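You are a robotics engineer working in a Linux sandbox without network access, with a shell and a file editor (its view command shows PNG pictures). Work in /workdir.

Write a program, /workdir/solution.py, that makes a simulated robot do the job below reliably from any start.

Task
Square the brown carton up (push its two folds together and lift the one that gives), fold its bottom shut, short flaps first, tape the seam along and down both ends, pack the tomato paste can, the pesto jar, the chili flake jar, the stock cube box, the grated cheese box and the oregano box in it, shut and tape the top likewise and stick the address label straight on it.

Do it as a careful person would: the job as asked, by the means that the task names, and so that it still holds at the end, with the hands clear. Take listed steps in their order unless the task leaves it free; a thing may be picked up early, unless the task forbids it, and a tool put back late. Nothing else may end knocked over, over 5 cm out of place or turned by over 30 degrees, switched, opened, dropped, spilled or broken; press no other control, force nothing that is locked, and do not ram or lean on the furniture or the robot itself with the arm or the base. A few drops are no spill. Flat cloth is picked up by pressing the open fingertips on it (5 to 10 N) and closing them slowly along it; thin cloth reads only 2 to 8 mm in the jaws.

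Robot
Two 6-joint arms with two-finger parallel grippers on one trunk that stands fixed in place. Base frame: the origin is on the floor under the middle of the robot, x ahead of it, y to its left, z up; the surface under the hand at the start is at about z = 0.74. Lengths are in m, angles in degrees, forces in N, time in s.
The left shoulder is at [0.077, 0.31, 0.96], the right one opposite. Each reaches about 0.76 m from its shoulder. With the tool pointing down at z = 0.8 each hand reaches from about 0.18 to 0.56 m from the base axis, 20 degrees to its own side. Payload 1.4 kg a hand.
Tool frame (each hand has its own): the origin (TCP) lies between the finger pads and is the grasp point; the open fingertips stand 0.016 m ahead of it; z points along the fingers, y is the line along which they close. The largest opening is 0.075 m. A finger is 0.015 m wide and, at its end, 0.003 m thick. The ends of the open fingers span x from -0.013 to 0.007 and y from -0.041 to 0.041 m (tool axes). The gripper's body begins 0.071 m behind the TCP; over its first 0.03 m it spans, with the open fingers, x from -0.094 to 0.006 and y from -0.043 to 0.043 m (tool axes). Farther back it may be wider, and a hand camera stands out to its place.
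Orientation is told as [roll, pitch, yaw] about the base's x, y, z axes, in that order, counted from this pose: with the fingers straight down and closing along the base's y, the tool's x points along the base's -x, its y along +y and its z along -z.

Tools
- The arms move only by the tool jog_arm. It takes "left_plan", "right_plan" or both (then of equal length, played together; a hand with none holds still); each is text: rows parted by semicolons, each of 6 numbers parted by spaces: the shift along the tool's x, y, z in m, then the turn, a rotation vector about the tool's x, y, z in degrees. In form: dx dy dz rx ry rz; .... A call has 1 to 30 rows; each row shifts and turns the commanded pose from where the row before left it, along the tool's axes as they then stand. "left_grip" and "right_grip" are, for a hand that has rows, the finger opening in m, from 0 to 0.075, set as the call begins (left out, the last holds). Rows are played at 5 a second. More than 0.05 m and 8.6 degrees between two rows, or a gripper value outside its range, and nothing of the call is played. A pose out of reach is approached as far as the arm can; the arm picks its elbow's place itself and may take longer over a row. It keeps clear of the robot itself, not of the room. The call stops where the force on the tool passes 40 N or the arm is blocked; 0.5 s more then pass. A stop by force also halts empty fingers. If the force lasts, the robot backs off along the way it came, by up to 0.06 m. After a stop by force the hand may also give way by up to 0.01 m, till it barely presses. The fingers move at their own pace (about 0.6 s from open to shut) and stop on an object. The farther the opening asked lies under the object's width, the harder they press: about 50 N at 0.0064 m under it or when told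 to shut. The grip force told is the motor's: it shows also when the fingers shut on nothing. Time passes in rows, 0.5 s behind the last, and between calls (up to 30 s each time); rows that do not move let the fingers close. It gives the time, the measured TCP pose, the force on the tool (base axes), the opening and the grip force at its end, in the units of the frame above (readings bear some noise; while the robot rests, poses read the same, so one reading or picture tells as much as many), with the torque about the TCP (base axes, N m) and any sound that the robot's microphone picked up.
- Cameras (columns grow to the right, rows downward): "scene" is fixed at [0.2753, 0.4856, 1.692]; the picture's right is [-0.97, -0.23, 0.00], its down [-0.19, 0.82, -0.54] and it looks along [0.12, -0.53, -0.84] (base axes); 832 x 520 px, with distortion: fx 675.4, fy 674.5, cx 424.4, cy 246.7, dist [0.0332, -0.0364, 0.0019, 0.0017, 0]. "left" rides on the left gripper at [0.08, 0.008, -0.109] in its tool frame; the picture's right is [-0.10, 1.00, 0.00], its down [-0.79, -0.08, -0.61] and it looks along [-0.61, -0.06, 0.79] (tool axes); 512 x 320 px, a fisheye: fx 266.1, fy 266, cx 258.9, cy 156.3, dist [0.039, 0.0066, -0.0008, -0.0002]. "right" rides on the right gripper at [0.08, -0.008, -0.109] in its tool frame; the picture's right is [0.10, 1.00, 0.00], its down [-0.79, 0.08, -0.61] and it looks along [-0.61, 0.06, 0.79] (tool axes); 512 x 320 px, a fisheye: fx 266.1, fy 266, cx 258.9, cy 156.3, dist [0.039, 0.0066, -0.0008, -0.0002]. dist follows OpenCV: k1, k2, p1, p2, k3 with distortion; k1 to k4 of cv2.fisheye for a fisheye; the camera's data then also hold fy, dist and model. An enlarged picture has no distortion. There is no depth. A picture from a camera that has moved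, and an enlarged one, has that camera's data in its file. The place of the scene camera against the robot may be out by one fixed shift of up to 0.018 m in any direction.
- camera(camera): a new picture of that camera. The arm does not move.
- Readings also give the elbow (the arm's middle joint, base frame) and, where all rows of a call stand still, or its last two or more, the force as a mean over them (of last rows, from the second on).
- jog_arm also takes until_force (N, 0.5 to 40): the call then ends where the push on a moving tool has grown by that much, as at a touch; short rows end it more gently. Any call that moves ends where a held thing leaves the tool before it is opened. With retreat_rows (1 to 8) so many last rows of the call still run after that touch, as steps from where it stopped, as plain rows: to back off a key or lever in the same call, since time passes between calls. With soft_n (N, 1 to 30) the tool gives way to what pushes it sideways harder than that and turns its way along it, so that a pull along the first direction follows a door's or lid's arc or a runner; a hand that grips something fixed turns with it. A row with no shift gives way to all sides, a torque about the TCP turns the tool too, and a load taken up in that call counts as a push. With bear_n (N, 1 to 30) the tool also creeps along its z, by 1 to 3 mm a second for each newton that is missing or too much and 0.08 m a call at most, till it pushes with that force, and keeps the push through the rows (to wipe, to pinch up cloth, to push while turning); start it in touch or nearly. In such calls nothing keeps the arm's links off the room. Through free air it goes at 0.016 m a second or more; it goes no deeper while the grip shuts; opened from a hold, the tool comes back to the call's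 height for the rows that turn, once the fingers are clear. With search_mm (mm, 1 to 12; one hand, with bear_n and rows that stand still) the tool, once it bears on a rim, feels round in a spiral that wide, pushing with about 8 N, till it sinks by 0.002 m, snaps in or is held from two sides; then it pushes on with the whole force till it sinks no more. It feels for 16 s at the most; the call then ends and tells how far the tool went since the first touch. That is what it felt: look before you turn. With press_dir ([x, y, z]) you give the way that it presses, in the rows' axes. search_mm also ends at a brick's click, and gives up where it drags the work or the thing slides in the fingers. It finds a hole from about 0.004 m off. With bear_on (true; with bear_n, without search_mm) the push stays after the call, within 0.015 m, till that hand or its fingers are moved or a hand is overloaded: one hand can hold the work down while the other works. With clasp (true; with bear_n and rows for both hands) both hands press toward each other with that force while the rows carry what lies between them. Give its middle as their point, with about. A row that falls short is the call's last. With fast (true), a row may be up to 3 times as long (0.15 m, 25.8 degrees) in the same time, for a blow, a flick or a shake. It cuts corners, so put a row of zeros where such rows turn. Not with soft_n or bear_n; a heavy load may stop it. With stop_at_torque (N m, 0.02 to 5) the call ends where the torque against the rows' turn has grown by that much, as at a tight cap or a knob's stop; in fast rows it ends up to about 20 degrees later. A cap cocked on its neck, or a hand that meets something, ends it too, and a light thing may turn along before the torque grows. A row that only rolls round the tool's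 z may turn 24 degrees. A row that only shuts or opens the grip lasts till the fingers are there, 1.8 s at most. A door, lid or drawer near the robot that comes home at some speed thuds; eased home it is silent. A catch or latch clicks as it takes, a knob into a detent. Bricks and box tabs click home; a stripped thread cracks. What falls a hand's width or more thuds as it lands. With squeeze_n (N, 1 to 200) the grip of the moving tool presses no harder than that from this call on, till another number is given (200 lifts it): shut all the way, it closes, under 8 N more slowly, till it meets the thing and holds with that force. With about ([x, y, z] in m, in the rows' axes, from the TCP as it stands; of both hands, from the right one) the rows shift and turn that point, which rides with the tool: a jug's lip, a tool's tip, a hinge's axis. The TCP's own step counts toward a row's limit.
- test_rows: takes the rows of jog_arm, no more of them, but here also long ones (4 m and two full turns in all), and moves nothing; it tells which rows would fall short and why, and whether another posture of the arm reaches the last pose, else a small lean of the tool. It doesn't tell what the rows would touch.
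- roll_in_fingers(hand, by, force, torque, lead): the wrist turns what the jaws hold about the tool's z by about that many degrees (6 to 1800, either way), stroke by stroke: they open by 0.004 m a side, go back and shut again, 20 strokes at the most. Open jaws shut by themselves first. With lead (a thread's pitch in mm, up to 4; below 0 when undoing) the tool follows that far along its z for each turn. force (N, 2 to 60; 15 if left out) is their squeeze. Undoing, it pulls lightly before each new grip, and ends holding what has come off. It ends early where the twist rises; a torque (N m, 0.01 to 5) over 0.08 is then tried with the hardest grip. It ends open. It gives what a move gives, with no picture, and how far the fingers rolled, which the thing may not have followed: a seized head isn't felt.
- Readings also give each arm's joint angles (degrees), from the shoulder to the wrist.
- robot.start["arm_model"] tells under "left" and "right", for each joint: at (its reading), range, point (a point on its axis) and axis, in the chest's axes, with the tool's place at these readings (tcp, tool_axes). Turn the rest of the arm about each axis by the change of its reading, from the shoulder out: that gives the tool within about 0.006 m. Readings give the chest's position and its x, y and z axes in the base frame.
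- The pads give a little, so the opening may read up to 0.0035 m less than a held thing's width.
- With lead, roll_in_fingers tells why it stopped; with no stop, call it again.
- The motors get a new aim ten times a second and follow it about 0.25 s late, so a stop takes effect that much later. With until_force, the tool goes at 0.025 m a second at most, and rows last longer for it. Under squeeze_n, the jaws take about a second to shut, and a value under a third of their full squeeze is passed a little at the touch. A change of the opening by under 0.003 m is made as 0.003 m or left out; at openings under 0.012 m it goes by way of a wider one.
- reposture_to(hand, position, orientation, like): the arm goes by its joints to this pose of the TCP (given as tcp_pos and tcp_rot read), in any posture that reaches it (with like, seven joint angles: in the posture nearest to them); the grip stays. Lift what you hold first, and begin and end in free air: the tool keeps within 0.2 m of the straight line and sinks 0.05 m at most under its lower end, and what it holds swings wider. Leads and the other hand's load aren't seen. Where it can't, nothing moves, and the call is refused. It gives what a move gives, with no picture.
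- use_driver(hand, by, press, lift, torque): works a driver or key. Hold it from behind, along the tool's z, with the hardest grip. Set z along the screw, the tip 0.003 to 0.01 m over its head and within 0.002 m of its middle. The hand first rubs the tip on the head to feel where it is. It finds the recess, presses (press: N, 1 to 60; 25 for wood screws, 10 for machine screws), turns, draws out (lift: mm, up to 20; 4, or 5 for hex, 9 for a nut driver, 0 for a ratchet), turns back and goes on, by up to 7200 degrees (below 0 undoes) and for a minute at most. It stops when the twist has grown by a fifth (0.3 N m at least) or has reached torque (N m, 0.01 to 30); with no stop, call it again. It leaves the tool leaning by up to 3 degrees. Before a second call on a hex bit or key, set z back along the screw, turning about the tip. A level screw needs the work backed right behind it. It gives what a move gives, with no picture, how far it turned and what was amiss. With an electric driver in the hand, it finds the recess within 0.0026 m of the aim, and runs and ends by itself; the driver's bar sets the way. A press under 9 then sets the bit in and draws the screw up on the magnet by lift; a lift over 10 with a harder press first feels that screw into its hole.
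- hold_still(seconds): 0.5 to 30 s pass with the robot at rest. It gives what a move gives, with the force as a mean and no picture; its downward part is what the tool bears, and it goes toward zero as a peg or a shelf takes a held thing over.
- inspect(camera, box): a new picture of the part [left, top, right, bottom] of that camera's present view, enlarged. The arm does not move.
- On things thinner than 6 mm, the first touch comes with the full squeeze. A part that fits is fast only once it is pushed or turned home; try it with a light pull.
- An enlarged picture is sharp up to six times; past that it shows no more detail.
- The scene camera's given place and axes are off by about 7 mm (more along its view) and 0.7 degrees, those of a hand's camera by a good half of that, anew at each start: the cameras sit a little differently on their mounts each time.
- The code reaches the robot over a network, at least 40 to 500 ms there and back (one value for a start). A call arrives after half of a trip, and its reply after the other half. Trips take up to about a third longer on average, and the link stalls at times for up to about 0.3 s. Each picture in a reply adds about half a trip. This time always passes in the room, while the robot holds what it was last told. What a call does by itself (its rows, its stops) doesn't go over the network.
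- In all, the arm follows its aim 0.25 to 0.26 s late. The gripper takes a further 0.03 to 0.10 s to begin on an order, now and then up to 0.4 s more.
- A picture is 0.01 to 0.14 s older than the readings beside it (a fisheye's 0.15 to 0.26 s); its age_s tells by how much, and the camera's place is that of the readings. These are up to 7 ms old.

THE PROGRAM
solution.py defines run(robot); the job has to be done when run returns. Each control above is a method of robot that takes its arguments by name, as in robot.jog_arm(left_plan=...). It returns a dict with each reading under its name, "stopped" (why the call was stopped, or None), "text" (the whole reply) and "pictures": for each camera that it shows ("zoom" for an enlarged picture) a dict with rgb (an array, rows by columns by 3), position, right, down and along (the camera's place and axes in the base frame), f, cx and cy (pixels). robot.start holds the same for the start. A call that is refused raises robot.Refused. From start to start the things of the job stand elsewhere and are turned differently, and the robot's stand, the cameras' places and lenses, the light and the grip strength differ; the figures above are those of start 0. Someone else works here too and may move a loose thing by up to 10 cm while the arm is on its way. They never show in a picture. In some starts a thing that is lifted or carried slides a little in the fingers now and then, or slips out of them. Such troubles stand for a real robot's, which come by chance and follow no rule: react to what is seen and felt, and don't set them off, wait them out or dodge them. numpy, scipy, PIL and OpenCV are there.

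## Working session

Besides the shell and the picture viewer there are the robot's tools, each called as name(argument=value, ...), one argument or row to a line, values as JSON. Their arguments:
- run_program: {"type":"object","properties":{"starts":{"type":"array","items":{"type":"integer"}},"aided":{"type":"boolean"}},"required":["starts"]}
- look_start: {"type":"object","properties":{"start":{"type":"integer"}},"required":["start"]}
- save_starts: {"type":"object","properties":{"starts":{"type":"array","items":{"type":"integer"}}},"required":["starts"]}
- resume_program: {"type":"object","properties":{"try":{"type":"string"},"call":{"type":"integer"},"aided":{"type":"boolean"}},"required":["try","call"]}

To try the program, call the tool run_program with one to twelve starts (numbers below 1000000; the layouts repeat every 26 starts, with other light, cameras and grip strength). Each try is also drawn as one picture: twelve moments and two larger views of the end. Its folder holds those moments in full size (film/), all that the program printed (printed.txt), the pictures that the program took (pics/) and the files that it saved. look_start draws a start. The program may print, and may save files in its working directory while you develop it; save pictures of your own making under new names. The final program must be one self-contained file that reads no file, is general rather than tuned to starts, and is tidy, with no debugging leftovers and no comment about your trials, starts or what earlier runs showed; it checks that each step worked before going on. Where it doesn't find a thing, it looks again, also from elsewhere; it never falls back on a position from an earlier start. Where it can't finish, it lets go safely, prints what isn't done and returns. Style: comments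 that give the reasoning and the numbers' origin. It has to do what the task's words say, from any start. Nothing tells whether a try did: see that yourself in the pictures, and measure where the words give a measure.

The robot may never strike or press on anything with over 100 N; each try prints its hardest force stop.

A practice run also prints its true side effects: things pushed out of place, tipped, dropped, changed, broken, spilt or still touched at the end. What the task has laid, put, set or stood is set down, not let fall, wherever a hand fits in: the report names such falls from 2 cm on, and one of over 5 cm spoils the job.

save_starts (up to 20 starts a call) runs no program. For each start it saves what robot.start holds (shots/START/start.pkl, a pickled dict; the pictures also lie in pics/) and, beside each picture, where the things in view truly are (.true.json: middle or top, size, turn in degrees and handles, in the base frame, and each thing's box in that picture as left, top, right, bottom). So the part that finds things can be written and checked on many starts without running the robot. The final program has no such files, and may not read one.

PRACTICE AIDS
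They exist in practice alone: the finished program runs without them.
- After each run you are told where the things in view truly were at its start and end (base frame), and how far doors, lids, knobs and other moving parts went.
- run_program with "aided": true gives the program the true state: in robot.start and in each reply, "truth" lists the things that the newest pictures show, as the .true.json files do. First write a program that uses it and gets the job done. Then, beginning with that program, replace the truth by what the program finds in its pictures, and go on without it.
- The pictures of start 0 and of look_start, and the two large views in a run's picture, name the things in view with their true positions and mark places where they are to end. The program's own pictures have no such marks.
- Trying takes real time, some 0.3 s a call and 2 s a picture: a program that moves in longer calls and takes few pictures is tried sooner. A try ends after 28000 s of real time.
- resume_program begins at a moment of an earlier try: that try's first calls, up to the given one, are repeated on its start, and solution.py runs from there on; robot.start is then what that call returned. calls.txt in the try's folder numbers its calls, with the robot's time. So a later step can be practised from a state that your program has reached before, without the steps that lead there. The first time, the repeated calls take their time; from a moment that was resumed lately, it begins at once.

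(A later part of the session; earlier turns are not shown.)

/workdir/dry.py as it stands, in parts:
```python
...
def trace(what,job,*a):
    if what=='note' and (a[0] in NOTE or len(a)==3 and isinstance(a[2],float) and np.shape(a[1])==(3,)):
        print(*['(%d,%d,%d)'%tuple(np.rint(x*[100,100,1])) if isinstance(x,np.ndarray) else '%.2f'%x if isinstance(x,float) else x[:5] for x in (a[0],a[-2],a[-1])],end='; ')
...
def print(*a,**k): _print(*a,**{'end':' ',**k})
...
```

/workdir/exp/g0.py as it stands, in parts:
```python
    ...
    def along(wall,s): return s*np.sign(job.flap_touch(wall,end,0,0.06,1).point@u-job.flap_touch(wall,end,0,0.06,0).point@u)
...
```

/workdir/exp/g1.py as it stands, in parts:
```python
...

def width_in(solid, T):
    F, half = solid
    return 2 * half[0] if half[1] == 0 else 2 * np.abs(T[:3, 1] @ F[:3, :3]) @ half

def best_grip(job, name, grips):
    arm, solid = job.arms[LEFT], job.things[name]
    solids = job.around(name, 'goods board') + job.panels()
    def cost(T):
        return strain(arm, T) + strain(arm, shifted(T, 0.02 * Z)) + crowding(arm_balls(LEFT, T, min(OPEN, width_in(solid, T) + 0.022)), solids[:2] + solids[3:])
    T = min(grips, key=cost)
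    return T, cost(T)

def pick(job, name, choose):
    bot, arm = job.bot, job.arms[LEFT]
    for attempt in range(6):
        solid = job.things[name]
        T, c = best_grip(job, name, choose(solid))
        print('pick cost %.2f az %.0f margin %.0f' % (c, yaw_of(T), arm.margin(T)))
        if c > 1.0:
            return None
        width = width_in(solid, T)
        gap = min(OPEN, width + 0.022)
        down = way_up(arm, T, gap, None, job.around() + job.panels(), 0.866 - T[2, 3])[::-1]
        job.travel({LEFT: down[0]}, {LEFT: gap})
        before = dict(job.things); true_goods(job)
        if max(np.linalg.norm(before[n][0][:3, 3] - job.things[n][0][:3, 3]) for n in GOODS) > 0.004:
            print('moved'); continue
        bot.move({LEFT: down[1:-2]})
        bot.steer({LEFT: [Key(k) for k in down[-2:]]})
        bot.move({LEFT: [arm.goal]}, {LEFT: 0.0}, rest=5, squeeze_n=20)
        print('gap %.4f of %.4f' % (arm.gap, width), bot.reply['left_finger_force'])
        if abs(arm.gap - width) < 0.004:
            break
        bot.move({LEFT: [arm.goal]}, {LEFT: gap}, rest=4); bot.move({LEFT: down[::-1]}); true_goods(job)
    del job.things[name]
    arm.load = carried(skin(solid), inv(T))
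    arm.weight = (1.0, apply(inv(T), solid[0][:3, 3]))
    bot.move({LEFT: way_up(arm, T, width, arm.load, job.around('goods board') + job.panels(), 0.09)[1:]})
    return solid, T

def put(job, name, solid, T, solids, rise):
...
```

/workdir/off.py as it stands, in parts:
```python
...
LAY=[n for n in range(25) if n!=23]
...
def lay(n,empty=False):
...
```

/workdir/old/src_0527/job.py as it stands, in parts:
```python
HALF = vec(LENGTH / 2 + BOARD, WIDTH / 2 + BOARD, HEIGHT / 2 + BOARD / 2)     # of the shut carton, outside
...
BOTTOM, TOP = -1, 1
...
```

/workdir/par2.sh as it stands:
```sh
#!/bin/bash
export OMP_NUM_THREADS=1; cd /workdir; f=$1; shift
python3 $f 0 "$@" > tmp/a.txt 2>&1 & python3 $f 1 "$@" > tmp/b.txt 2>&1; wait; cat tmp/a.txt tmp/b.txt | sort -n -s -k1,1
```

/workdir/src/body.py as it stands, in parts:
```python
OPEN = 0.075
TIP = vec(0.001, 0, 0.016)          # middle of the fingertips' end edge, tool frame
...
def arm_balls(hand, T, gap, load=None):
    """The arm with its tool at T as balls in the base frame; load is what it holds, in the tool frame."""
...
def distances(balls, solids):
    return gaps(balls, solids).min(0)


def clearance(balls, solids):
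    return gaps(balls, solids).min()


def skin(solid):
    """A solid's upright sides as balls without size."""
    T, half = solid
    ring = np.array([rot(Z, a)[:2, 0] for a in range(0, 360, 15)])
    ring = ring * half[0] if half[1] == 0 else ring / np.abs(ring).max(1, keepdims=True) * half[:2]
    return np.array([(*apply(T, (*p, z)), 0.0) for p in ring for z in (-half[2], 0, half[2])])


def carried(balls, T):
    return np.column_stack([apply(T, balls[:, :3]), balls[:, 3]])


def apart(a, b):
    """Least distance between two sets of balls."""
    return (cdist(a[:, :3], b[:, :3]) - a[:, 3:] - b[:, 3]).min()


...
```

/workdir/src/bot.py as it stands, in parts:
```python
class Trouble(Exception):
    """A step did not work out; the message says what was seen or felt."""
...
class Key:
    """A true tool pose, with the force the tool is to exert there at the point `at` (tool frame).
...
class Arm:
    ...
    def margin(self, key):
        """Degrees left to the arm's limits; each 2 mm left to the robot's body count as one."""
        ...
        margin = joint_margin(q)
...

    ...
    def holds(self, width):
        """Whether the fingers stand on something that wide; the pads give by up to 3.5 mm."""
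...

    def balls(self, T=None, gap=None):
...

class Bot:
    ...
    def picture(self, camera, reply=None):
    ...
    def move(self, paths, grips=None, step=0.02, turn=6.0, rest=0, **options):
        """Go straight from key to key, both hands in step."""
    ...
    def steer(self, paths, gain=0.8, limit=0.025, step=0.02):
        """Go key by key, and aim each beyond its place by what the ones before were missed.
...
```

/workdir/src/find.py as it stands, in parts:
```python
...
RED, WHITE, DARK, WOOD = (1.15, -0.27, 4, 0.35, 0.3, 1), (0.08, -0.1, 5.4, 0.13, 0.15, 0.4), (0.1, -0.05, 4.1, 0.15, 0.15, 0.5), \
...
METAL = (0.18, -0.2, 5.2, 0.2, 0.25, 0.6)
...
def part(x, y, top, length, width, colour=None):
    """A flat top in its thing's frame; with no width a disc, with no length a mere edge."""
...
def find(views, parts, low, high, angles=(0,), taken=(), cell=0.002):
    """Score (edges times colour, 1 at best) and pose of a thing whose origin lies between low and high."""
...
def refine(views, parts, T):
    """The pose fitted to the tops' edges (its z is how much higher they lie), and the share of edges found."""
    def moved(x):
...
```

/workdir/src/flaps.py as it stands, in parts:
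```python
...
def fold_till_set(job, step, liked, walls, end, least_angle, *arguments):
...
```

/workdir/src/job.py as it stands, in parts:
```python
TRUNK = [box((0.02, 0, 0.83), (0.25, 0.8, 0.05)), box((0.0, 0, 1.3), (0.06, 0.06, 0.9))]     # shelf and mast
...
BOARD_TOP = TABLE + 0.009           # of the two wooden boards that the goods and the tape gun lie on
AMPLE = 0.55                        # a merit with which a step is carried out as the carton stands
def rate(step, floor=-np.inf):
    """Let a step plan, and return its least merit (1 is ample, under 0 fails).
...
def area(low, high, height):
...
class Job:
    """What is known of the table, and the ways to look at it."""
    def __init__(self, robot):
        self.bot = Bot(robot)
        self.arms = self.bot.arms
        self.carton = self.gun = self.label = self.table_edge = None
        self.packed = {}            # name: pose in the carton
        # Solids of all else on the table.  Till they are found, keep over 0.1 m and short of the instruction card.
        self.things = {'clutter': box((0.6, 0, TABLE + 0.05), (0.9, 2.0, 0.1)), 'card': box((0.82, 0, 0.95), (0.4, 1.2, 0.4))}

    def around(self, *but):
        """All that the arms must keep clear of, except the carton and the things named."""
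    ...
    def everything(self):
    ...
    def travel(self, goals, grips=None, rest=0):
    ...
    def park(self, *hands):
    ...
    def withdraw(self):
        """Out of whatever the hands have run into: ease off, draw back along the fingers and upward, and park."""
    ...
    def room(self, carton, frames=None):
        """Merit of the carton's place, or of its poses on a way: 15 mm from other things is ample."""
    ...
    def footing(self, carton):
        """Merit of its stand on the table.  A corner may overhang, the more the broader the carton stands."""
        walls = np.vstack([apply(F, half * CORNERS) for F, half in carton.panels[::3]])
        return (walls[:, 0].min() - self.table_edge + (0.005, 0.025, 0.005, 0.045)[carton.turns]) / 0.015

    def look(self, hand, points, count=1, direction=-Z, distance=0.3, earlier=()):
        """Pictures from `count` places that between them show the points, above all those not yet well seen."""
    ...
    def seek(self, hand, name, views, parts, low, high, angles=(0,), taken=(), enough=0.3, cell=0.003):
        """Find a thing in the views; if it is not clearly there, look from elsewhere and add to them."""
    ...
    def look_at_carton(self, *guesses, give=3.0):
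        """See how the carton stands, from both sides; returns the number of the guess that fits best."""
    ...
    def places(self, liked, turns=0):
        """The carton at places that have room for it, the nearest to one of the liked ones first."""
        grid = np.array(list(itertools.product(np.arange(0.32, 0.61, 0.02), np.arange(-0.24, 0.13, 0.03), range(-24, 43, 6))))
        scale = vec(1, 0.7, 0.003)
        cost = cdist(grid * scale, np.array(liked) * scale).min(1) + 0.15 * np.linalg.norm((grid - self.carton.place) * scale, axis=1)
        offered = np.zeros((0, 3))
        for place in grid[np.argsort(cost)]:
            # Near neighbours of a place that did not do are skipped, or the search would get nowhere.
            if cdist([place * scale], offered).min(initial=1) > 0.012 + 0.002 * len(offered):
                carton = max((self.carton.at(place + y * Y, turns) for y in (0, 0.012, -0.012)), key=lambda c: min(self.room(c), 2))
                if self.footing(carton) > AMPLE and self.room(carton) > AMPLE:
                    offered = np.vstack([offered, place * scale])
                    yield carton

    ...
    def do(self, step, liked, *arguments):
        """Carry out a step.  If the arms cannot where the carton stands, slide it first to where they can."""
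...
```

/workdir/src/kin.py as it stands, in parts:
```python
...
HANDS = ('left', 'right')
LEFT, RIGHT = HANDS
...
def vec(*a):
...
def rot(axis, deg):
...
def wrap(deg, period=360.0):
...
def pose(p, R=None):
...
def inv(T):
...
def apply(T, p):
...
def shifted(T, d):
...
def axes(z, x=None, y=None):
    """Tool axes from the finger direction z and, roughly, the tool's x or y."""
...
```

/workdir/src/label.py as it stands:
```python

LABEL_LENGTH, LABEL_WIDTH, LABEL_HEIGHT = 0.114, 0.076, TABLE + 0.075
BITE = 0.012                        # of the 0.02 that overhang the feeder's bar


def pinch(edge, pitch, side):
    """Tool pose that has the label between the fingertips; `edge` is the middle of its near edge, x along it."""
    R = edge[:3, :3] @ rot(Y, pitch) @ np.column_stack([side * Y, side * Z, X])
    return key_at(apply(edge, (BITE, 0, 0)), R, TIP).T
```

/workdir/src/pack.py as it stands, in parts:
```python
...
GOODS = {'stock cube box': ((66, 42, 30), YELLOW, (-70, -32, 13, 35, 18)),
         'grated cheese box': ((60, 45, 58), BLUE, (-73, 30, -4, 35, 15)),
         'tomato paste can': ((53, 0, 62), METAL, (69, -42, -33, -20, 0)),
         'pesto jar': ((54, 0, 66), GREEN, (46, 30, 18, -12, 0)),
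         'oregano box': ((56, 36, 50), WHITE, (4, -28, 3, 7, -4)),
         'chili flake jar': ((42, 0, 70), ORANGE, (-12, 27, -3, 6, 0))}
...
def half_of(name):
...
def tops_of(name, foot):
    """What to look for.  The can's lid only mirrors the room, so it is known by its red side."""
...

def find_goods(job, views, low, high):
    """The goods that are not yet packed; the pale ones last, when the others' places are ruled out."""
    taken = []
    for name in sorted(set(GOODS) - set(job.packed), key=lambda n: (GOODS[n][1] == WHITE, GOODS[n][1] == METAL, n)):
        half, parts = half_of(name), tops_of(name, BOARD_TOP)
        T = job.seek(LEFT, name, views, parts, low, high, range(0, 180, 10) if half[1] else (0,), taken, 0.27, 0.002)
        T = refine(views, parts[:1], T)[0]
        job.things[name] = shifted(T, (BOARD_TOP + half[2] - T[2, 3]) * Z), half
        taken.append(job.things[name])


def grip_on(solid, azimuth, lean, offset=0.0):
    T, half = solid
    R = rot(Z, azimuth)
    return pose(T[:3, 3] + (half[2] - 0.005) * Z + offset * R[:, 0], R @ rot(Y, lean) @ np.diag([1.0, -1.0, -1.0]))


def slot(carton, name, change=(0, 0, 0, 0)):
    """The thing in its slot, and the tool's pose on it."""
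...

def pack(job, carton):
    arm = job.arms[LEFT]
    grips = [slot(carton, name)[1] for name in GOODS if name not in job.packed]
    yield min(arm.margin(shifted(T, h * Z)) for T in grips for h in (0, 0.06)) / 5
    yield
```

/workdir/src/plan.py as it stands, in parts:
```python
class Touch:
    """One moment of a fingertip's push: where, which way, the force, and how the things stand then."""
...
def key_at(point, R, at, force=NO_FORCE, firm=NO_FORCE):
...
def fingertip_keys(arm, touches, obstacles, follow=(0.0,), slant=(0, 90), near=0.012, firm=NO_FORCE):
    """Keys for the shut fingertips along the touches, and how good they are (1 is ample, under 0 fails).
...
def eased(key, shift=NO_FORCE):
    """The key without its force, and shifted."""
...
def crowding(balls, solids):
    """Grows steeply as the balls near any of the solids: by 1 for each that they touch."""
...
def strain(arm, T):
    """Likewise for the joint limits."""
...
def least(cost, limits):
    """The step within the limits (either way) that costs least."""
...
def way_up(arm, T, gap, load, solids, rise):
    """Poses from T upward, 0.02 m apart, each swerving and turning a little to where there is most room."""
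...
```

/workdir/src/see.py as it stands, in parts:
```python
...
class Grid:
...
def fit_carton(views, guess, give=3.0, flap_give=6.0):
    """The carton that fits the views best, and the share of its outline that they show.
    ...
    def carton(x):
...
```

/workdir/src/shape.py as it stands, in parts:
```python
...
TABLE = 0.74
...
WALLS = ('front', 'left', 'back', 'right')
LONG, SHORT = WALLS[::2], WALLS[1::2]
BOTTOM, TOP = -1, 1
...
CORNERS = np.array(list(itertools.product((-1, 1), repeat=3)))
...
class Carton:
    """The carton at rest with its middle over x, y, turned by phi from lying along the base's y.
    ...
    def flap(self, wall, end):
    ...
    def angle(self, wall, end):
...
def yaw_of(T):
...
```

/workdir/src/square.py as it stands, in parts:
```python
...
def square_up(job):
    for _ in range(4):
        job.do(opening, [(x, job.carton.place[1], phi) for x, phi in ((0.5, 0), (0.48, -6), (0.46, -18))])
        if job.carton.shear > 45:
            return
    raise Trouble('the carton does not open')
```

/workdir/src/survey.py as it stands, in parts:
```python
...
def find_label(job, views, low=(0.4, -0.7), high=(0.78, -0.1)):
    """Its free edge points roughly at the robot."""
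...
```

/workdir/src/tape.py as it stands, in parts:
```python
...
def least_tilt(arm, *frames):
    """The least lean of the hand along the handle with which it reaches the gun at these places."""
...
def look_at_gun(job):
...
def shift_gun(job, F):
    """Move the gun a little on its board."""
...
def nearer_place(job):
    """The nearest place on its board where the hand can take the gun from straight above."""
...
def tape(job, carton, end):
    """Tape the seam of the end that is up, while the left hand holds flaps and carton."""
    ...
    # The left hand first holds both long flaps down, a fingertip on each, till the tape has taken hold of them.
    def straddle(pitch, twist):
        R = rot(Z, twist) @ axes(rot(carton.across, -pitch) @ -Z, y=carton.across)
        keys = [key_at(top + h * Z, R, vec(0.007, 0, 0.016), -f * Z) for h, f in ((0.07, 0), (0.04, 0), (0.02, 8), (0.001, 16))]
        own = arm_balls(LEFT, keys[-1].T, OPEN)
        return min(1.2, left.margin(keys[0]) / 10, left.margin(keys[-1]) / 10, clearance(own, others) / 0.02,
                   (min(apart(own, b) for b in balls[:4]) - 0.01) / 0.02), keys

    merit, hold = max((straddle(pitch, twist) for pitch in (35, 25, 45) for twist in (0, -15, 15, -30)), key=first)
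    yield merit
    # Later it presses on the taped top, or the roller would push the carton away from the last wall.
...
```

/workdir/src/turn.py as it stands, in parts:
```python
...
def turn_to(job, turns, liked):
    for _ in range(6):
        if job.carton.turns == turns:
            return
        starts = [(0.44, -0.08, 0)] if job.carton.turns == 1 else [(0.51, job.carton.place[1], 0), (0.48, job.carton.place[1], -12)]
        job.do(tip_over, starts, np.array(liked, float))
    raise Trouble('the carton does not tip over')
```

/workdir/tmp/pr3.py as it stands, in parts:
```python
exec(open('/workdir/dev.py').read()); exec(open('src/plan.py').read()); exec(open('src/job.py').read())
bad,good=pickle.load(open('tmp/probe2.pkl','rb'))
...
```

View /workdir/tmp/m.png

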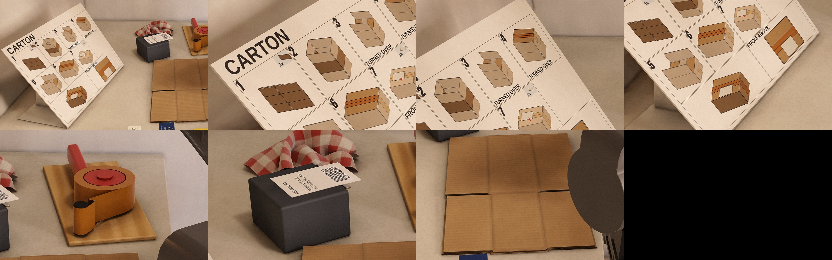

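View /workdir/runs/004_start1/pics/006_zoom.png

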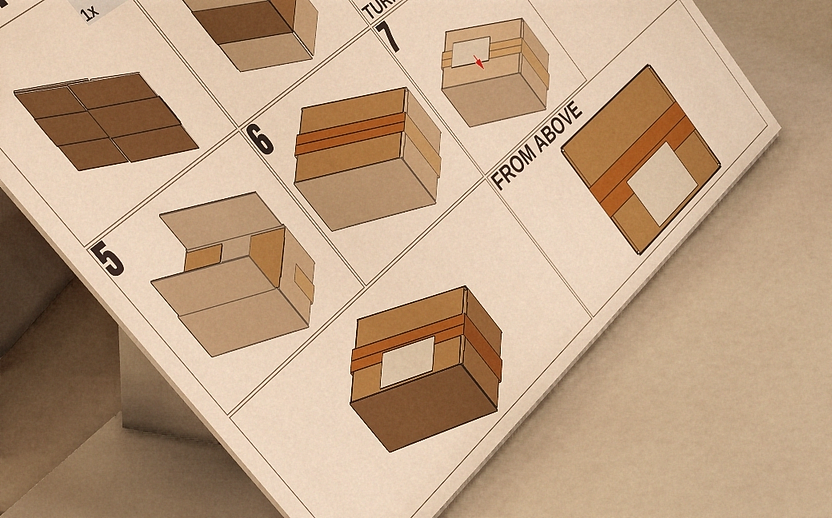

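```bash
cd /workdir && cat > tmp/p4.py <<'E'
exec(open('/workdir/off.py').read())
b3={(w,BOTTOM):90.0 for w in WALLS}
M=np.diag([1.,-1,1,1])
for n in LAY[int(sys.argv[1])::2]:
    job=lay(n); out='%d edge %.2f '%(n,job.table_edge)
    for hand,s in ((LEFT,1),(RIGHT,-1)):
        best=(-9,None)
        for x in np.arange(0.3,0.5,0.02):
          for phi in range(-24,25,6):
            for y in s*np.arange(0.12,-0.2,-0.015)-(0.1 if s<0 else 0):
                C=Carton((x,y,phi),3,90,b3)
                if job.footing(C)>AMPLE and job.room(C)>AMPLE:
                    m=rate(pack(job,Carton((x,s*y,s*phi),3,90,b3)))
                    best=max(best,(m-abs(phi)/1000,(x,y,phi)),key=first); break
        out+='%s %.1f (%.2f,%.2f,%d) '%(hand[0],best[0],*best[1])
    g=job.things['goods board']; P=apply(g[0],g[1]*CORNERS)
    out+='board x %.2f-%.2f y %.2f-%.2f far %.2f'%(P[:,0].min(),P[:,0].max(),P[:,1].min(),P[:,1].max(),max(math.hypot(job.things[k][0][0,3]-0.06,job.things[k][0][1,3]-0.3) for k in GOODS))
    print(out,flush=True)
E
./par2.sh tmp/p4.py
```

```text
0 edge 0.25 l 1.7 (0.32,-0.06,-6) r 2.0 (0.32,-0.22,0) board x 0.30-0.61 y 0.05-0.28 far 0.53
1 edge 0.30 l 1.6 (0.36,-0.03,0) r 2.0 (0.36,-0.22,0) board x 0.35-0.66 y 0.10-0.33 far 0.56
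2 edge 0.30 l 1.0 (0.36,-0.04,0) r 2.0 (0.36,-0.22,0) board x 0.43-0.74 y 0.06-0.29 far 0.65
3 edge 0.30 l 2.0 (0.36,0.12,0) r 2.0 (0.36,-0.07,0) board x 0.40-0.69 y 0.28-0.49 far 0.60
4 edge 0.30 l 2.0 (0.36,0.06,0) r 2.0 (0.36,-0.13,0) board x 0.33-0.64 y 0.19-0.42 far 0.53
5 edge 0.25 l 1.0 (0.32,-0.08,-6) r 2.0 (0.32,-0.22,0) board x 0.30-0.63 y 0.05-0.31 far 0.53
6 edge 0.25 l 2.0 (0.32,0.09,0) r 2.0 (0.32,-0.17,0) board x 0.26-0.56 y 0.22-0.44 far 0.46
7 edge 0.25 l 2.0 (0.32,-0.04,0) r 2.0 (0.32,-0.22,0) board x 0.30-0.60 y 0.09-0.29 far 0.51
8 edge 0.30 l 0.1 (0.36,-0.06,0) r 2.0 (0.36,-0.22,0) board x 0.38-0.67 y 0.08-0.29 far 0.58
9 edge 0.25 l 2.0 (0.32,0.03,0) r 2.0 (0.32,-0.16,0) board x 0.31-0.61 y 0.16-0.38 far 0.50
10 edge 0.25 l 2.0 (0.32,0.09,0) r 2.0 (0.32,-0.13,0) board x 0.29-0.59 y 0.23-0.44 far 0.49
11 edge 0.30 l 1.6 (0.36,-0.03,0) r 2.0 (0.36,-0.22,0) board x 0.36-0.67 y 0.10-0.33 far 0.57
12 edge 0.25 l 2.0 (0.32,0.07,0) r 2.0 (0.32,-0.16,0) board x 0.31-0.61 y 0.22-0.43 far 0.50
13 edge 0.25 l 1.7 (0.32,-0.06,-6) r 2.0 (0.32,-0.22,0) board x 0.30-0.60 y 0.07-0.27 far 0.52
14 edge 0.25 l 2.0 (0.32,-0.02,0) r 2.0 (0.32,-0.22,0) board x 0.31-0.63 y 0.10-0.34 far 0.52
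15 edge 0.30 l 2.0 (0.36,0.06,0) r 2.0 (0.36,-0.15,0) board x 0.34-0.64 y 0.20-0.42 far 0.53
16 edge 0.30 l 2.0 (0.36,0.00,0) r 2.0 (0.36,-0.22,0) board x 0.33-0.63 y 0.14-0.36 far 0.53
17 edge 0.35 l 2.0 (0.42,0.03,-6) r 2.0 (0.42,-0.19,0) board x 0.40-0.70 y 0.15-0.37 far 0.59
18 edge 0.25 l 2.0 (0.32,0.07,0) r 2.0 (0.32,-0.16,0) board x 0.32-0.61 y 0.21-0.41 far 0.51
19 edge 0.35 l 2.0 (0.42,0.07,0) r 2.0 (0.42,-0.12,0) board x 0.41-0.70 y 0.21-0.42 far 0.60
20 edge 0.25 l 1.0 (0.32,-0.08,-6) r 2.0 (0.32,-0.22,0) board x 0.31-0.61 y 0.07-0.28 far 0.53
21 edge 0.25 l 2.0 (0.32,0.03,0) r 2.0 (0.32,-0.19,0) board x 0.30-0.59 y 0.17-0.37 far 0.49
22 edge 0.35 l 2.0 (0.42,0.07,0) r 2.0 (0.42,-0.16,0) board x 0.40-0.69 y 0.22-0.42 far 0.59
24 edge 0.20 l 2.0 (0.30,0.01,0) r 2.0 (0.30,-0.17,0) board x 0.27-0.56 y 0.16-0.36 far 0.46
```

```bash
cd /workdir && python3 - <<'E'
import re
s=open('src/tape.py').read()
s=s.replace("""    def straddle(pitch, twist):
        R = rot(Z, twist) @ axes(rot(carton.across, -pitch) @ -Z, y=carton.across)
        keys = [key_at(top + h * Z, R, vec(0.007, 0, 0.016), -f * Z) for h, f in ((0.07, 0), (0.04, 0), (0.02, 8), (0.001, 16))]
        own = arm_balls(LEFT, keys[-1].T, OPEN)
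        return min(1.2, left.margin(keys[0]) / 10, left.margin(keys[-1]) / 10, clearance(own, others) / 0.02,
                   (min(apart(own, b) for b in balls[:4]) - 0.01) / 0.02), keys

    merit, hold = max((straddle(pitch, twist) for pitch in (35, 25, 45) for twist in (0, -15, 15, -30)), key=first)
""","""    def straddle(pitch, twist, aside):
        R = rot(Z, twist) @ axes(rot(carton.across, -pitch) @ -Z, y=carton.across)
        keys = [key_at(top + aside * carton.along + h * Z, R, vec(0.007, 0, 0.016), -f * Z)
                for h, f in ((0.07, 0), (0.04, 0), (0.02, 8), (0.001, 16))]
        own = arm_balls(LEFT, keys[-1].T, OPEN)
        return min(1.0, left.margin(keys[0]) / 10, left.margin(keys[-1]) / 10, clearance(own, others) / 0.02,
                   (min(apart(own, b) for b in balls[:4]) - 0.01) / 0.02) - 2 * aside, keys

    merit, hold = max((straddle(*stance) for stance in itertools.product((35, 25, 45), (0, -15, 15, -30), (0, 0.025, 0.05))), key=first)
""")
open('src/tape.py','w').write(s)
E
cat > tmp/p3.py <<'E'
exec(open('/workdir/off.py').read())
job=lay(7,True)
b3={(w,BOTTOM):90.0 for w in WALLS}
def ch(g):
    ms=[]
    for m in g:
        if m is None: break
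        ms.append(m)
        if m<0: break
    return 'ABCD'[int(np.argmin(ms))] if min(ms)<0.3 else str(min(9,int(min(ms)*10)))
k=int(sys.argv[1])*2+1
for y in (-0.18,-0.15,-0.12,-0.09,-0.06,-0.03):
    print('%5.2f '%y+' '.join(''.join(ch(tape(job,Carton((x,y,phi),k,90,b3),k-2)) for x in (0.40,0.43,0.46,0.49,0.52,0.55)) for phi in ((0,10,20,30,40) if k==1 else (-6,0,6,12,18,24))))
E
export OMP_NUM_THREADS=1; (python3 tmp/p3.py 0 > tmp/a.txt 2>&1 & python3 tmp/p3.py 1 > tmp/b.txt 2>&1; wait); paste tmp/a.txt tmp/b.txt
```

```text
-0.18 89CCCC 369CCC 8784CC B996CC BAAACC	-0.18 A49CCA A999CC AA993C AAA88C AAAA6C AAAAA3
-0.15 999CCC D598CC 43473C B9996C BB677C	-0.15 AA8AAA A9995A AA999C AAA995 AAAA89 AAAAA7
-0.12 999AAA D5994C DDD59C B99985 BB9996	-0.12 AAAAAA A99AAA AA9995 AAA999 AAAA99 AAAAA9
-0.09 6AAAAA D7999C DDD398 B75468 BB9999	-0.09 AAAAAA AAAAAA AA94AA AAA999 AAAA99 AAAAA9
-0.06 AAAAAA D98AAA ADD499 BDDDD5 BB7999	-0.06 AAAAAA AAAAAA AAAAAA AAA8AA AAAA99 AAAAA9
-0.03 AAAAAA AAAAAA AAD798 ADDDD3 ABD986	-0.03 AAAAAA AAAAAA AAAAAA AAAAAA AAAA6A AAAAA9
```

```bash
cd /workdir && python3 - <<'E'
s=open('src/pack.py').read()
i=s.index('def find_goods'); j=s.index('def grip_on'); k=s.index('def pack(')
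s=s[:i]+'''def over_board(job, points):
    """How far inside the outline of the goods' board the points lie; negative outside."""
    T, half = job.things['goods board']
    return -distances(np.column_stack([np.atleast_2d(points)[:, :3], np.zeros(len(np.atleast_2d(points)))]), [(T, half + Z)])


def standing(job, name, T):
    """The thing upright at the place of T, on the board or beside it."""
    foot = TABLE if 'goods board' in job.things and over_board(job, T[:3, 3]) < 0 else BOARD_TOP
    return shifted(T, (foot + half_of(name)[2] - T[2, 3]) * Z), half_of(name)


def find_goods(job, views, low, high):
    """The goods that are not yet packed; the pale ones last, when the others' places are ruled out."""
    taken = []
    for name in sorted(set(GOODS) - set(job.packed), key=lambda n: (GOODS[n][1] == WHITE, GOODS[n][1] == METAL, n)):
        parts = tops_of(name, BOARD_TOP)
        T = job.seek(LEFT, name, views, parts, low, high, range(0, 180, 10) if half_of(name)[1] else (0,), taken, 0.27, 0.002)
        job.things[name] = standing(job, name, refine(views, parts[:1], T)[0])
        taken.append(job.things[name])


def look_at_goods(job):
    """Find them anew, up to 0.12 m from where they were."""
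    places = np.array([job.things[name][0][:2, 3] for name in GOODS if name not in job.packed])
    low, high = places.min(0) - 0.12, places.max(0) + 0.12
    find_goods(job, job.look(LEFT, area(low, high, TABLE + 0.05), 3), low, high)


def glance(views, name, solid, reach):
    """The thing's pose if the views show it within `reach` of where it is thought to be, or else None."""
    T, half = solid
    parts = tops_of(name, T[2, 3] - half[2])
    score, found = find(views, parts, T[:2, 3] - reach, T[:2, 3] + reach, yaw_of(T) + np.arange(-10, 11, 5) * bool(half[1]))
    trace('glance', None, name, score, found[:3, 3] - T[:3, 3])  #D
    return shifted(found, T[2, 3] * Z) if score > 0.25 else None


'''+s[j:k]+'''def width_in(solid, T):
    """What the jaws of a tool at T close on."""
    F, half = solid
    return 2 * half[0] if half[1] == 0 else 2 * np.abs(T[:3, 1] @ F[:3, :3]) @ half


def best_grip(job, name, solid, grips):
    """Cost and pose of the grip that has most room for the open fingers and for the joints; over 1 is too tight."""
    arm, solids = job.arms[LEFT], TRUNK + job.others(name, 'goods board') + job.carton.panels
    best = (np.inf, None)
    for cost, T in sorted(((strain(arm, T) + strain(arm, shifted(T, 0.02 * Z)), T) for T in grips), key=first):
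        if cost < best[0]:
            best = min(best, (cost + crowding(arm_balls(LEFT, T, min(OPEN, width_in(solid, T) + 0.022)), solids), T), key=first)
    return best


def grips_on(solid, leans, offset=0.0, every=180):
    return [grip_on(solid, yaw_of(solid[0]) + a, lean, offset) for a in range(0, 360, every if solid[1][1] else 15) for lean in leans]


def take(job, name, T):
    """Grip a thing with the tool at T and lift it, unless a last look shows that it has been moved."""
    bot, arm, solid = job.bot, job.arms[LEFT], job.things[name]
    width = width_in(solid, T)
    gap = min(OPEN, width + 0.022)
    down = way_up(arm, T, gap, None, job.everything(), 0.866 - T[2, 3])[::-1]
    job.travel({LEFT: down[0]}, {LEFT: gap}, rest=2)
    if glance([bot.picture(LEFT)], name, solid, 0.007) is None:
        raise Trouble('the %s is no longer where it was' % name)
    bot.move({LEFT: down[:-2]})
    bot.steer({LEFT: [Key(F) for F in down[-2:]]})
    bot.move({LEFT: [arm.goal]}, {LEFT: 0.0}, rest=5, squeeze_n=20)
    if not arm.holds(width):
        bot.move({LEFT: [arm.goal]}, {LEFT: gap}, rest=4)
        bot.move({LEFT: down[::-1]})
        raise Trouble('the fingers did not close on the %s' % name)
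    arm.load, arm.weight = carried(skin(solid), inv(T)), (1.0, apply(inv(T), solid[0][:3, 3]))
    bot.move({LEFT: way_up(arm, T, width, arm.load, job.around(name, 'goods board') + job.carton.panels, 0.09)[1:]})


def put(job, name, solid, T, solids, rise, over=None):
    """Lower the held thing by `rise` between the solids, let go and come up again; `over` is a check before that."""
    bot, arm, width = job.bot, job.arms[LEFT], width_in(solid, T)
    down = way_up(arm, T, width, arm.load, solids, rise)[::-1]
    up = way_up(arm, T, width + 0.007, None, solids + [solid], rise)
    bot.travel({LEFT: down[0]}, job.around(name) + job.carton.panels, rest=2)
    if over and not over():
        return False
    bot.move({LEFT: down[:-4]})
    bot.steer({LEFT: [Key(F) for F in down[-5:]]})
    if not arm.holds(width):
        raise Trouble('the %s has left the fingers' % name)
    arm.load = arm.weight = None
    bot.move({LEFT: [arm.goal]}, {LEFT: width + 0.007}, rest=3)
    bot.move({LEFT: up[1:]})
    return True


def restage(job, name, wanted):
    """Set a thing down where, and turned so that, the hand can take it with one of the wanted grips."""
    solid, others = job.things[name], job.others(name, 'goods board') + job.carton.panels
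    cost, T = best_grip(job, name, solid, grips_on(solid, range(0, 46, 5), every=90))
    best, middle = (np.inf,), solid[0][:3, 3]
    for x, y in sorted(itertools.product(job.table_edge + np.arange(0.05, 0.31, 0.025), np.arange(0.0, 0.56, 0.025)),
                       key=lambda spot: math.dist(spot, middle[:2])):
        for turn in (0, -30, 30, -60, 60, -90, 90):
            there = standing(job, name, pose((x, y, 0), rot(Z, turn) @ solid[0][:3, :3]))
            inside = over_board(job, skin(there))
            if (inside.min() > -0.004 or inside.max() < -0.01) and clearance(skin(there), others) > 0.025:
                F = there[0] @ inv(solid[0]) @ T
                total = best_grip(job, name, there, [F])[0]
                if total < best[0]:
                    best = min(best, (total + best_grip(job, name, there, wanted(there))[0], there, F), key=first)
        if best[0] < 0.3:
            break
    trace('note', job, 'restage', name, cost, best[0])  #D
    if max(cost, best[0]) > 1.5:
        raise Trouble('the hand finds no room to take the %s' % name)
    take(job, name, T)
    put(job, name, *best[1:], job.around(name, 'goods board') + job.carton.panels, 0.07)
    job.things[name] = best[1]


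def pack_next(job, carton):
    """Pack the next of the goods.  The carton has to stand where the left hand reaches all slots still empty."""
    bot, arm = job.bot, job.arms[LEFT]
    name, *later = [name for name in GOODS if name not in job.packed]
    yield min(arm.margin(shifted(slot(carton, other)[1], h * Z)) for other in (name, *later) for h in (0, 0.06)) / 5
    yield

    def inside():
        """All that the hand meets in the carton: walls, top flaps and the goods packed so far."""
        return (TRUNK + [panel for i, panel in enumerate(job.carton.panels) if i % 3 != 1]
                + [(job.carton.T @ F, half_of(other)) for other, F in job.packed.items()])

    def cost(change):
        there, T = slot(carton, name, change)
        return (crowding(arm_balls(LEFT, T, width_in(there, T) + 0.006, carried(skin(there), inv(T))), inside()) + strain(arm, T)
                + sum(crowding(skin(there), [slot(carton, other)[0]]) for other in later))

    def wanted(solid):
        return grips_on(solid, [GOODS[name][2][3] + change[3]], GOODS[name][2][4] / 1000)

    def still_there():
        share, seen = fit_carton([bot.picture(LEFT)], job.carton, 0.01, 0.01)
        trace('note', job, 'over', share, 1000 * (seen.place - job.carton.place))  #D
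        return share > 0.5 and np.linalg.norm(seen.middle - job.carton.middle) < 0.005

    change = least(cost, (0.004, 0.004, 5, 4))
    job.park(RIGHT)
    if best_grip(job, name, job.things[name], wanted(job.things[name]))[0] > 1.0:
        restage(job, name, wanted)
    take(job, name, best_grip(job, name, job.things[name], wanted(job.things[name]))[1])
    if not put(job, name, *slot(job.carton, name, change), inside(), 0.2, still_there):
        job.look_at_carton()
        put(job, name, *slot(job.carton, name, change), inside(), 0.2)
    there = slot(job.carton, name, change)[0]
    del job.things[name]
    seen = glance(job.look(LEFT, skin(there)[2::3, :3], distance=0.3), name, there, 0.02)
    job.packed[name] = inv(job.carton.T) @ (there[0] if seen is None else seen)


def pack(job, liked):
    look_at_goods(job)
    mishaps = 0
    while len(job.packed) < len(GOODS):
        try:
            job.do(pack_next, liked)
        except Trouble as trouble:
            mishaps += 1
            if mishaps > 6:
                raise
            print('Starting over with this one:', trouble)
            job.arms[LEFT].load = job.arms[LEFT].weight = None
            job.withdraw()
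            job.look_at_carton()
            look_at_goods(job)
'''
open('src/pack.py','w').write(s)

open('src/label.py','w').write('''

LABEL_LENGTH, LABEL_WIDTH, LABEL_HEIGHT = 0.114, 0.076, TABLE + 0.075
BITE = 0.012                        # of the 0.02 that overhang the feeder's bar
# The pinched edge's way along and over the label: in to it and, peeling, up and back.
TO_LABEL, PEEL = ((-0.035, 0.015), (-0.025, 0), (-0.02, 0), (-0.008, 0), (0, 0)), ((-0.004, 0.01), (-0.012, 0.03), (-0.03, 0.06), (-0.05, 0.1))
# Likewise over its place on the carton.  It hangs from the fingers, and its far end takes hold at 0.075.
LAY = ((0.035, 0.11), (0.035, 0.095), (0.035, 0.085), (0.034, 0.075), (0.026, 0.06), (0.017, 0.045), (0.01, 0.03), (0.006, 0.018))
AWAY = ((-0.01, 0.02), (-0.03, 0.03), (-0.04, 0.06))


def pinches(edge, way, pitch, twist):
    """Keys with the label between the fingertips; `edge` is the middle of its near edge, x along it."""
    R = edge[:3, :3] @ rot(Y, pitch) @ rot(Z, -twist) @ np.column_stack([Y, Z, X])
    return [key_at(apply(edge, (x + BITE, 0, z)), R, TIP) for x, z in way]


def label_place(carton):
    """As on the instruction card: lengthwise in the middle of the near long flap."""
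    return pose(carton.middle + (HALF[2] + 0.001) * Z - LABEL_LENGTH / 2 * carton.along - 0.042 * carton.across, rot(Z, carton.place[2] + 90))


def label_near(views, edge, reach, angles=(0,)):
    """Score and pose of the label, looked for round the one with that edge."""
    middle = apply(edge, (LABEL_LENGTH / 2, 0, 0))
    return find(views, [part(0, 0, middle[2], LABEL_LENGTH, LABEL_WIDTH, WHITE)], middle[:2] - reach, middle[:2] + reach, yaw_of(edge) + np.array(angles))


def stick_label(job, carton):
    """The right hand peels the label off and lays it; the left pins it down and then presses it on all along."""
    bot, left, right, place = job.bot, job.arms[LEFT], job.arms[RIGHT], label_place(carton)

    def ease(keys, gap, solids):
        return min(min(right.margin(key) / 10, clearance(arm_balls(RIGHT, key.T, gap), solids) / 0.005, 1) for key in keys)

    def stance(pitch, twist):
        return min(ease(pinches(job.label, TO_LABEL[::4] + PEEL[-1:], pitch, twist), 0.022, job.around('label', 'feeder') + carton.panels),
                   ease(pinches(place, LAY[::7] + AWAY[1:], 35, twist), 0.012, job.around() + carton.panels)) - abs(twist) / 200

    merit, pitch, twist = max(((stance(*option), *option) for option in itertools.product((32, 38, 26), (0, 10, 20, 30, -10, -20))), key=first)
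    yield merit
    laying = pinches(place, LAY, 35, twist)
    touches = [Touch(apply(place, (x, 0, 0)), -Z, -7 * Z, carton.panels) for x in (0.07, 0.05, 0.025, 0.008, 0.1)]
    touches[0].avoid = arm_balls(RIGHT, laying[-1].T, 0.012)
    (pin, *dabs), merit = fingertip_keys(left, touches, job.around())
    yield merit
    yield
    trace('note', job, 'label', pitch, twist)  #D
    taking = pinches(job.label, TO_LABEL, pitch, twist)
    job.park(LEFT)
    job.travel({RIGHT: taking[0].T}, {RIGHT: 0.022}, rest=2)
    bot.steer({RIGHT: taking[1:]}, step=0.01)
    bot.move({RIGHT: [right.goal]}, {RIGHT: 0.0}, rest=4)
    bot.move({RIGHT: pinches(job.label, PEEL, pitch, twist)}, step=0.006)
    right.load = np.array([(*apply(inv(right.goal.T), apply(right.goal.T, (0, 0, 0.035)) - drop * Z), 0.03) for drop in (0, 0.04)])
    job.travel({RIGHT: laying[0].T}, rest=2)
    right.load = None
    bot.steer({RIGHT: laying[1:]}, step=0.01)
    bot.travel({LEFT: eased(pin, 0.03 * Z).T}, job.everything(), {LEFT: 0.0})
    bot.move({LEFT: [eased(pin, -0.002 * Z), pin]}, step=0.008)
    bot.move({RIGHT: [right.goal]}, {RIGHT: 0.012}, rest=3)
    bot.move({RIGHT: pinches(place, AWAY, 35, twist)}, step=0.005)
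    job.park(RIGHT)
    for dab in dabs:
        bot.move({LEFT: [eased(left.goal), eased(left.goal, 0.015 * Z), eased(dab, 0.015 * Z), eased(dab, -0.002 * Z), dab]}, step=0.008)
    bot.move({LEFT: [eased(left.goal), eased(left.goal, 0.04 * Z)]})
    job.park(LEFT)


def label_carton(job, liked):
    for _ in range(3):
        points = apply(job.label, [(x, y, 0) for x in (0, 0.057, 0.114) for y in (-0.05, 0.05)])
        find_label(job, job.look(RIGHT, points, 2, distance=0.26), points[:, :2].mean(0) - 0.13, points[:, :2].mean(0) + 0.13)
        try:
            job.do(stick_label, liked)
        except Trouble as trouble:
            print('Backing off:', trouble)
            job.arms[RIGHT].load = None
            job.withdraw()
        job.look_at_carton()
        place = label_place(job.carton)
        views = job.look(RIGHT, apply(place, [(x, y, 0) for x in (0, 0.114) for y in (-0.04, 0.04)]), 2, distance=0.26)
        score, T = label_near(views, place, 0.05, range(-30, 31, 2))
        trace('note', job, 'label seen', score, wrap(yaw_of(T) - yaw_of(place), 180))  #D
        if score > 0.3:
            if abs(wrap(yaw_of(T) - yaw_of(place), 180)) > 7:
                raise Trouble('the label sticks askew')
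            return
    raise Trouble('the label is not on the carton')
''')

open('src/main.py','w').write('''

def fold_bottom(job):
    turn_to(job, 1, [(0.42, -0.06, 8)])
    # The short flaps have to spring back to about level, or the long ones would jam on them.
    fold_till_set(job, fold, [(0.42, -0.06, 0)], SHORT, BOTTOM, 80, SHORT, BOTTOM, 147)
    fold_till_set(job, fold, [(0.45, -0.12, 33), (0.46, -0.08, 38)], LONG, BOTTOM, 42, LONG, BOTTOM, 90)


def tape_bottom(job):
    seal(job, BOTTOM, [(0.47, -0.12, 30), (0.46, -0.11, 10), (0.48, -0.07, 38)])


def fill(job):
    near = [(job.table_edge + 0.06, 0.05, 0)]
    turn_to(job, 2, [(0.52, job.carton.place[1], 0)])
    turn_to(job, 3, near)
    pack(job, near)


def fold_top(job):
    fold_till_set(job, fold, [(0.42, -0.06, 22)], SHORT, TOP, 55, SHORT, TOP, 107)
    fold_till_set(job, close_top, [(0.44, -0.06, 24)], LONG, TOP, 42)


def tape_top(job):
    seal(job, TOP, [(0.5, -0.135, 8), (0.535, -0.08, 18)])


def finish(job):
    label_carton(job, [(0.48, -0.1, 0)])


STAGES = (('looking at the table', survey), ('squaring the carton up', square_up), ('folding the bottom', fold_bottom),
          ('taping the bottom', tape_bottom), ('packing the goods', fill), ('folding the top', fold_top),
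          ('taping the top', tape_top), ('sticking the label on', finish), ('putting the tape gun back', return_gun))


def run(robot):
    job = Job(robot)
    for number, (name, stage) in enumerate(STAGES):
        try:
            stage(job)
        except (Trouble, robot.Refused) as trouble:
            print('Stopped: %s.  Not done: %s.' % (trouble, ', '.join(name for name, _ in STAGES[number:])))
            job.withdraw()
            return
    job.park(*HANDS)
    print('All done.')
''')
s=open('src/tape.py').read()
s+='''

def seal(job, end, liked):
    """Tape that end.  The gun is first set nearer if the hand cannot take it from straight above."""
    look_at_gun(job)
    if least_tilt(job.arms[RIGHT], job.gun):
        job.gun_home = job.gun if job.gun_home is None else job.gun_home
        shift_gun(job, nearer_place(job))
        look_at_gun(job)
    for _ in range(3):
        job.do(tape, liked, end)
        if min(job.carton.angle(wall, end) for wall in LONG) > 80:
            return
        look_at_gun(job)
    raise Trouble('the tape does not hold the flaps')


def return_gun(job):
    if job.gun_home is not None:
        look_at_gun(job)
        shift_gun(job, job.gun_home)
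'''
open('src/tape.py','w').write(s)
s=open('src/job.py').read()
s=s.replace("self.carton = self.gun = self.label = self.table_edge = None","self.carton = self.gun = self.gun_home = self.label = self.table_edge = None")
s=s.replace("(0.005, 0.025, 0.005, 0.045)[carton.turns]","(0.005, 0.025, 0.005, 0.05)[carton.turns]")
s=s.replace("np.arange(0.32, 0.61, 0.02)","np.arange(self.table_edge + 0.05, 0.61, 0.02)")
open('src/job.py','w').write(s)
s=open('src/turn.py').read()
s=s.replace("[(0.51, job.carton.place[1], 0), (0.48, job.carton.place[1], -12)]","[(0.51, job.carton.place[1], 0)]")
open('src/turn.py','w').write(s)
s=open('src/square.py').read()
s=s.replace("[(x, job.carton.place[1], phi) for x, phi in ((0.5, 0), (0.48, -6), (0.46, -18))]","[(0.5, job.carton.place[1], 0)]")
open('src/square.py','w').write(s)
E
grep -n "def wrap" -A3 src/kin.py; sed -n '/^def vantage/,/^def find_flat/p' src/see.py; sed -n '/^def fit_carton/,$p' src/see.py
```

```text
44:def wrap(deg, period=360.0):
45-    return (deg + period / 2) % period - period / 2
46-
47-
def vantage(arm, points, wanted, direction, distance, obstacles, avoid):
    """The free pose that shows most of the wanted points, as nearly along that direction and from that far as can be."""
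    target = wanted @ points / wanted.sum()
    T = lookouts(arm, target, direction, (0.75 * distance, 1.3 * distance), 60)
    cameras = T @ arm.mount
    local = (points - cameras[:, None, :3, 3]) @ cameras[:, :3, :3]
    shown = arm.lens.visible(arm.lens.project(local, np.eye(4))) @ wanted / wanted.sum()
    sight = target - cameras[:, :3, 3]
    merit = shown + unit(sight) @ unit(direction) - 0.5 * np.abs(np.linalg.norm(sight, axis=1) / distance - 1)
    merit -= np.abs(inverse(arm.hand, T) - arm.q).max(1) / 2000
    for i in np.argsort(-merit):
        if is_free(arm, T[i], obstacles, avoid):
            return T[i]
    raise Trouble('the %s hand finds no place to look from' % arm.hand)


def spread_out(hand, frames, count):
    """Those of the poses that differ most in their joint angles, in an order that makes a short way."""
    q = inverse(hand, np.array(frames)) * vec(2, 2, 1.5, 1, 1, 0.6)
    chosen = [int(np.argmin(np.linalg.norm(q - np.median(q, 0), axis=1)))]
    while len(chosen) < min(count, len(frames)):
        chosen.append(int(np.argmax(cdist(q, q[chosen]).min(1))))
    order = min(itertools.permutations(chosen), key=lambda o: np.abs(np.diff(q[list(o)], axis=0)).max(1).sum())
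    return [frames[i] for i in order]


class Grid:
    """A level raster over the table, on which pictures are laid as if seen from straight above."""

    def __init__(self, low, high, cell):
        self.low, self.cell = np.asarray(low, float), cell
        self.xy = np.stack(np.meshgrid(*(np.arange(a, b, cell) for a, b in zip(low, high)), indexing='ij'), -1)

    def lay(self, view, height):
        """The colours at that height, and where the view shows them."""
        pixels = view.project(np.dstack([self.xy, np.full(self.xy.shape[:2], height)]))
        return view.sample(pixels, view.smooth), view.visible(pixels)

    def match(self, image, template, angles):
        """Best score and x, y, angle of a template(x, y) laid over the image."""
        half = int(0.26 / self.cell)
        xy = np.stack(np.meshgrid(*[np.arange(-half, half + 1) * self.cell] * 2, indexing='ij'), -1)
        best = (-np.inf, None)
        for angle in angles:
            local = xy @ rot(Z, angle)[:2, :2]
            kernel = template(local[..., 0], local[..., 1]).astype(np.float32)
            score = cv2.filter2D(image.astype(np.float32), -1, kernel / np.abs(kernel).sum(), borderType=cv2.BORDER_CONSTANT)
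            i = np.unravel_index(np.argmax(score), score.shape)
            if score[i] > best[0]:
                best = (score[i], vec(*self.xy[i], angle))
        return best


def warmth(colour):
    return np.log((colour[..., 0] + 8) / (colour[..., 2] + 8))


def rectangle(x, y, length, width):
    return (np.abs(x) < length / 2) & (np.abs(y) < width / 2)


def find_flat_carton(views):
def fit_carton(views, guess, give=3.0, flap_give=6.0):
    """The carton that fits the views best, and the share of its outline that they show.

    Its shear may differ from the guess by `give` degrees or so, a flap that is not taped down by `flap_give`.
    """
    loose = [f for f in FLAPS if guess.angle(*f) != 90.0]

    def carton(x):
        return Carton(x[:3], guess.turns, x[3], {**guess.flaps, **dict(zip(loose, x[4:]))})

    def fit(start, reaches):
        x, _, shares = fit_outline(views, lambda x: (carton(x).panels, [v.T for v in views]),
                                   np.r_[start.place, start.shear, [guess.angle(*f) for f in loose]],
                                   [0.012, 0.012, 4.0, give] + [flap_give] * len(loose), reaches)
        return np.mean(shares), carton(x)

    # With its bottom open the carton stays at any shear that it is pushed to, from 60 degrees up.
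    limp = guess.limp and guess.shear > 45
    starts = [guess] + [place_roughly(views, guess.sheared(guess.shear + more)) for more in (0, -12, -24, 12)[:4 if limp else 1]]
    best = max((fit(start, (24, 10, 5, 3)) for start in starts), key=first)
    return max(best, fit(best[1], (10, 5, 3)), key=lambda found: found[0] - 0.03 * (found is best))
```

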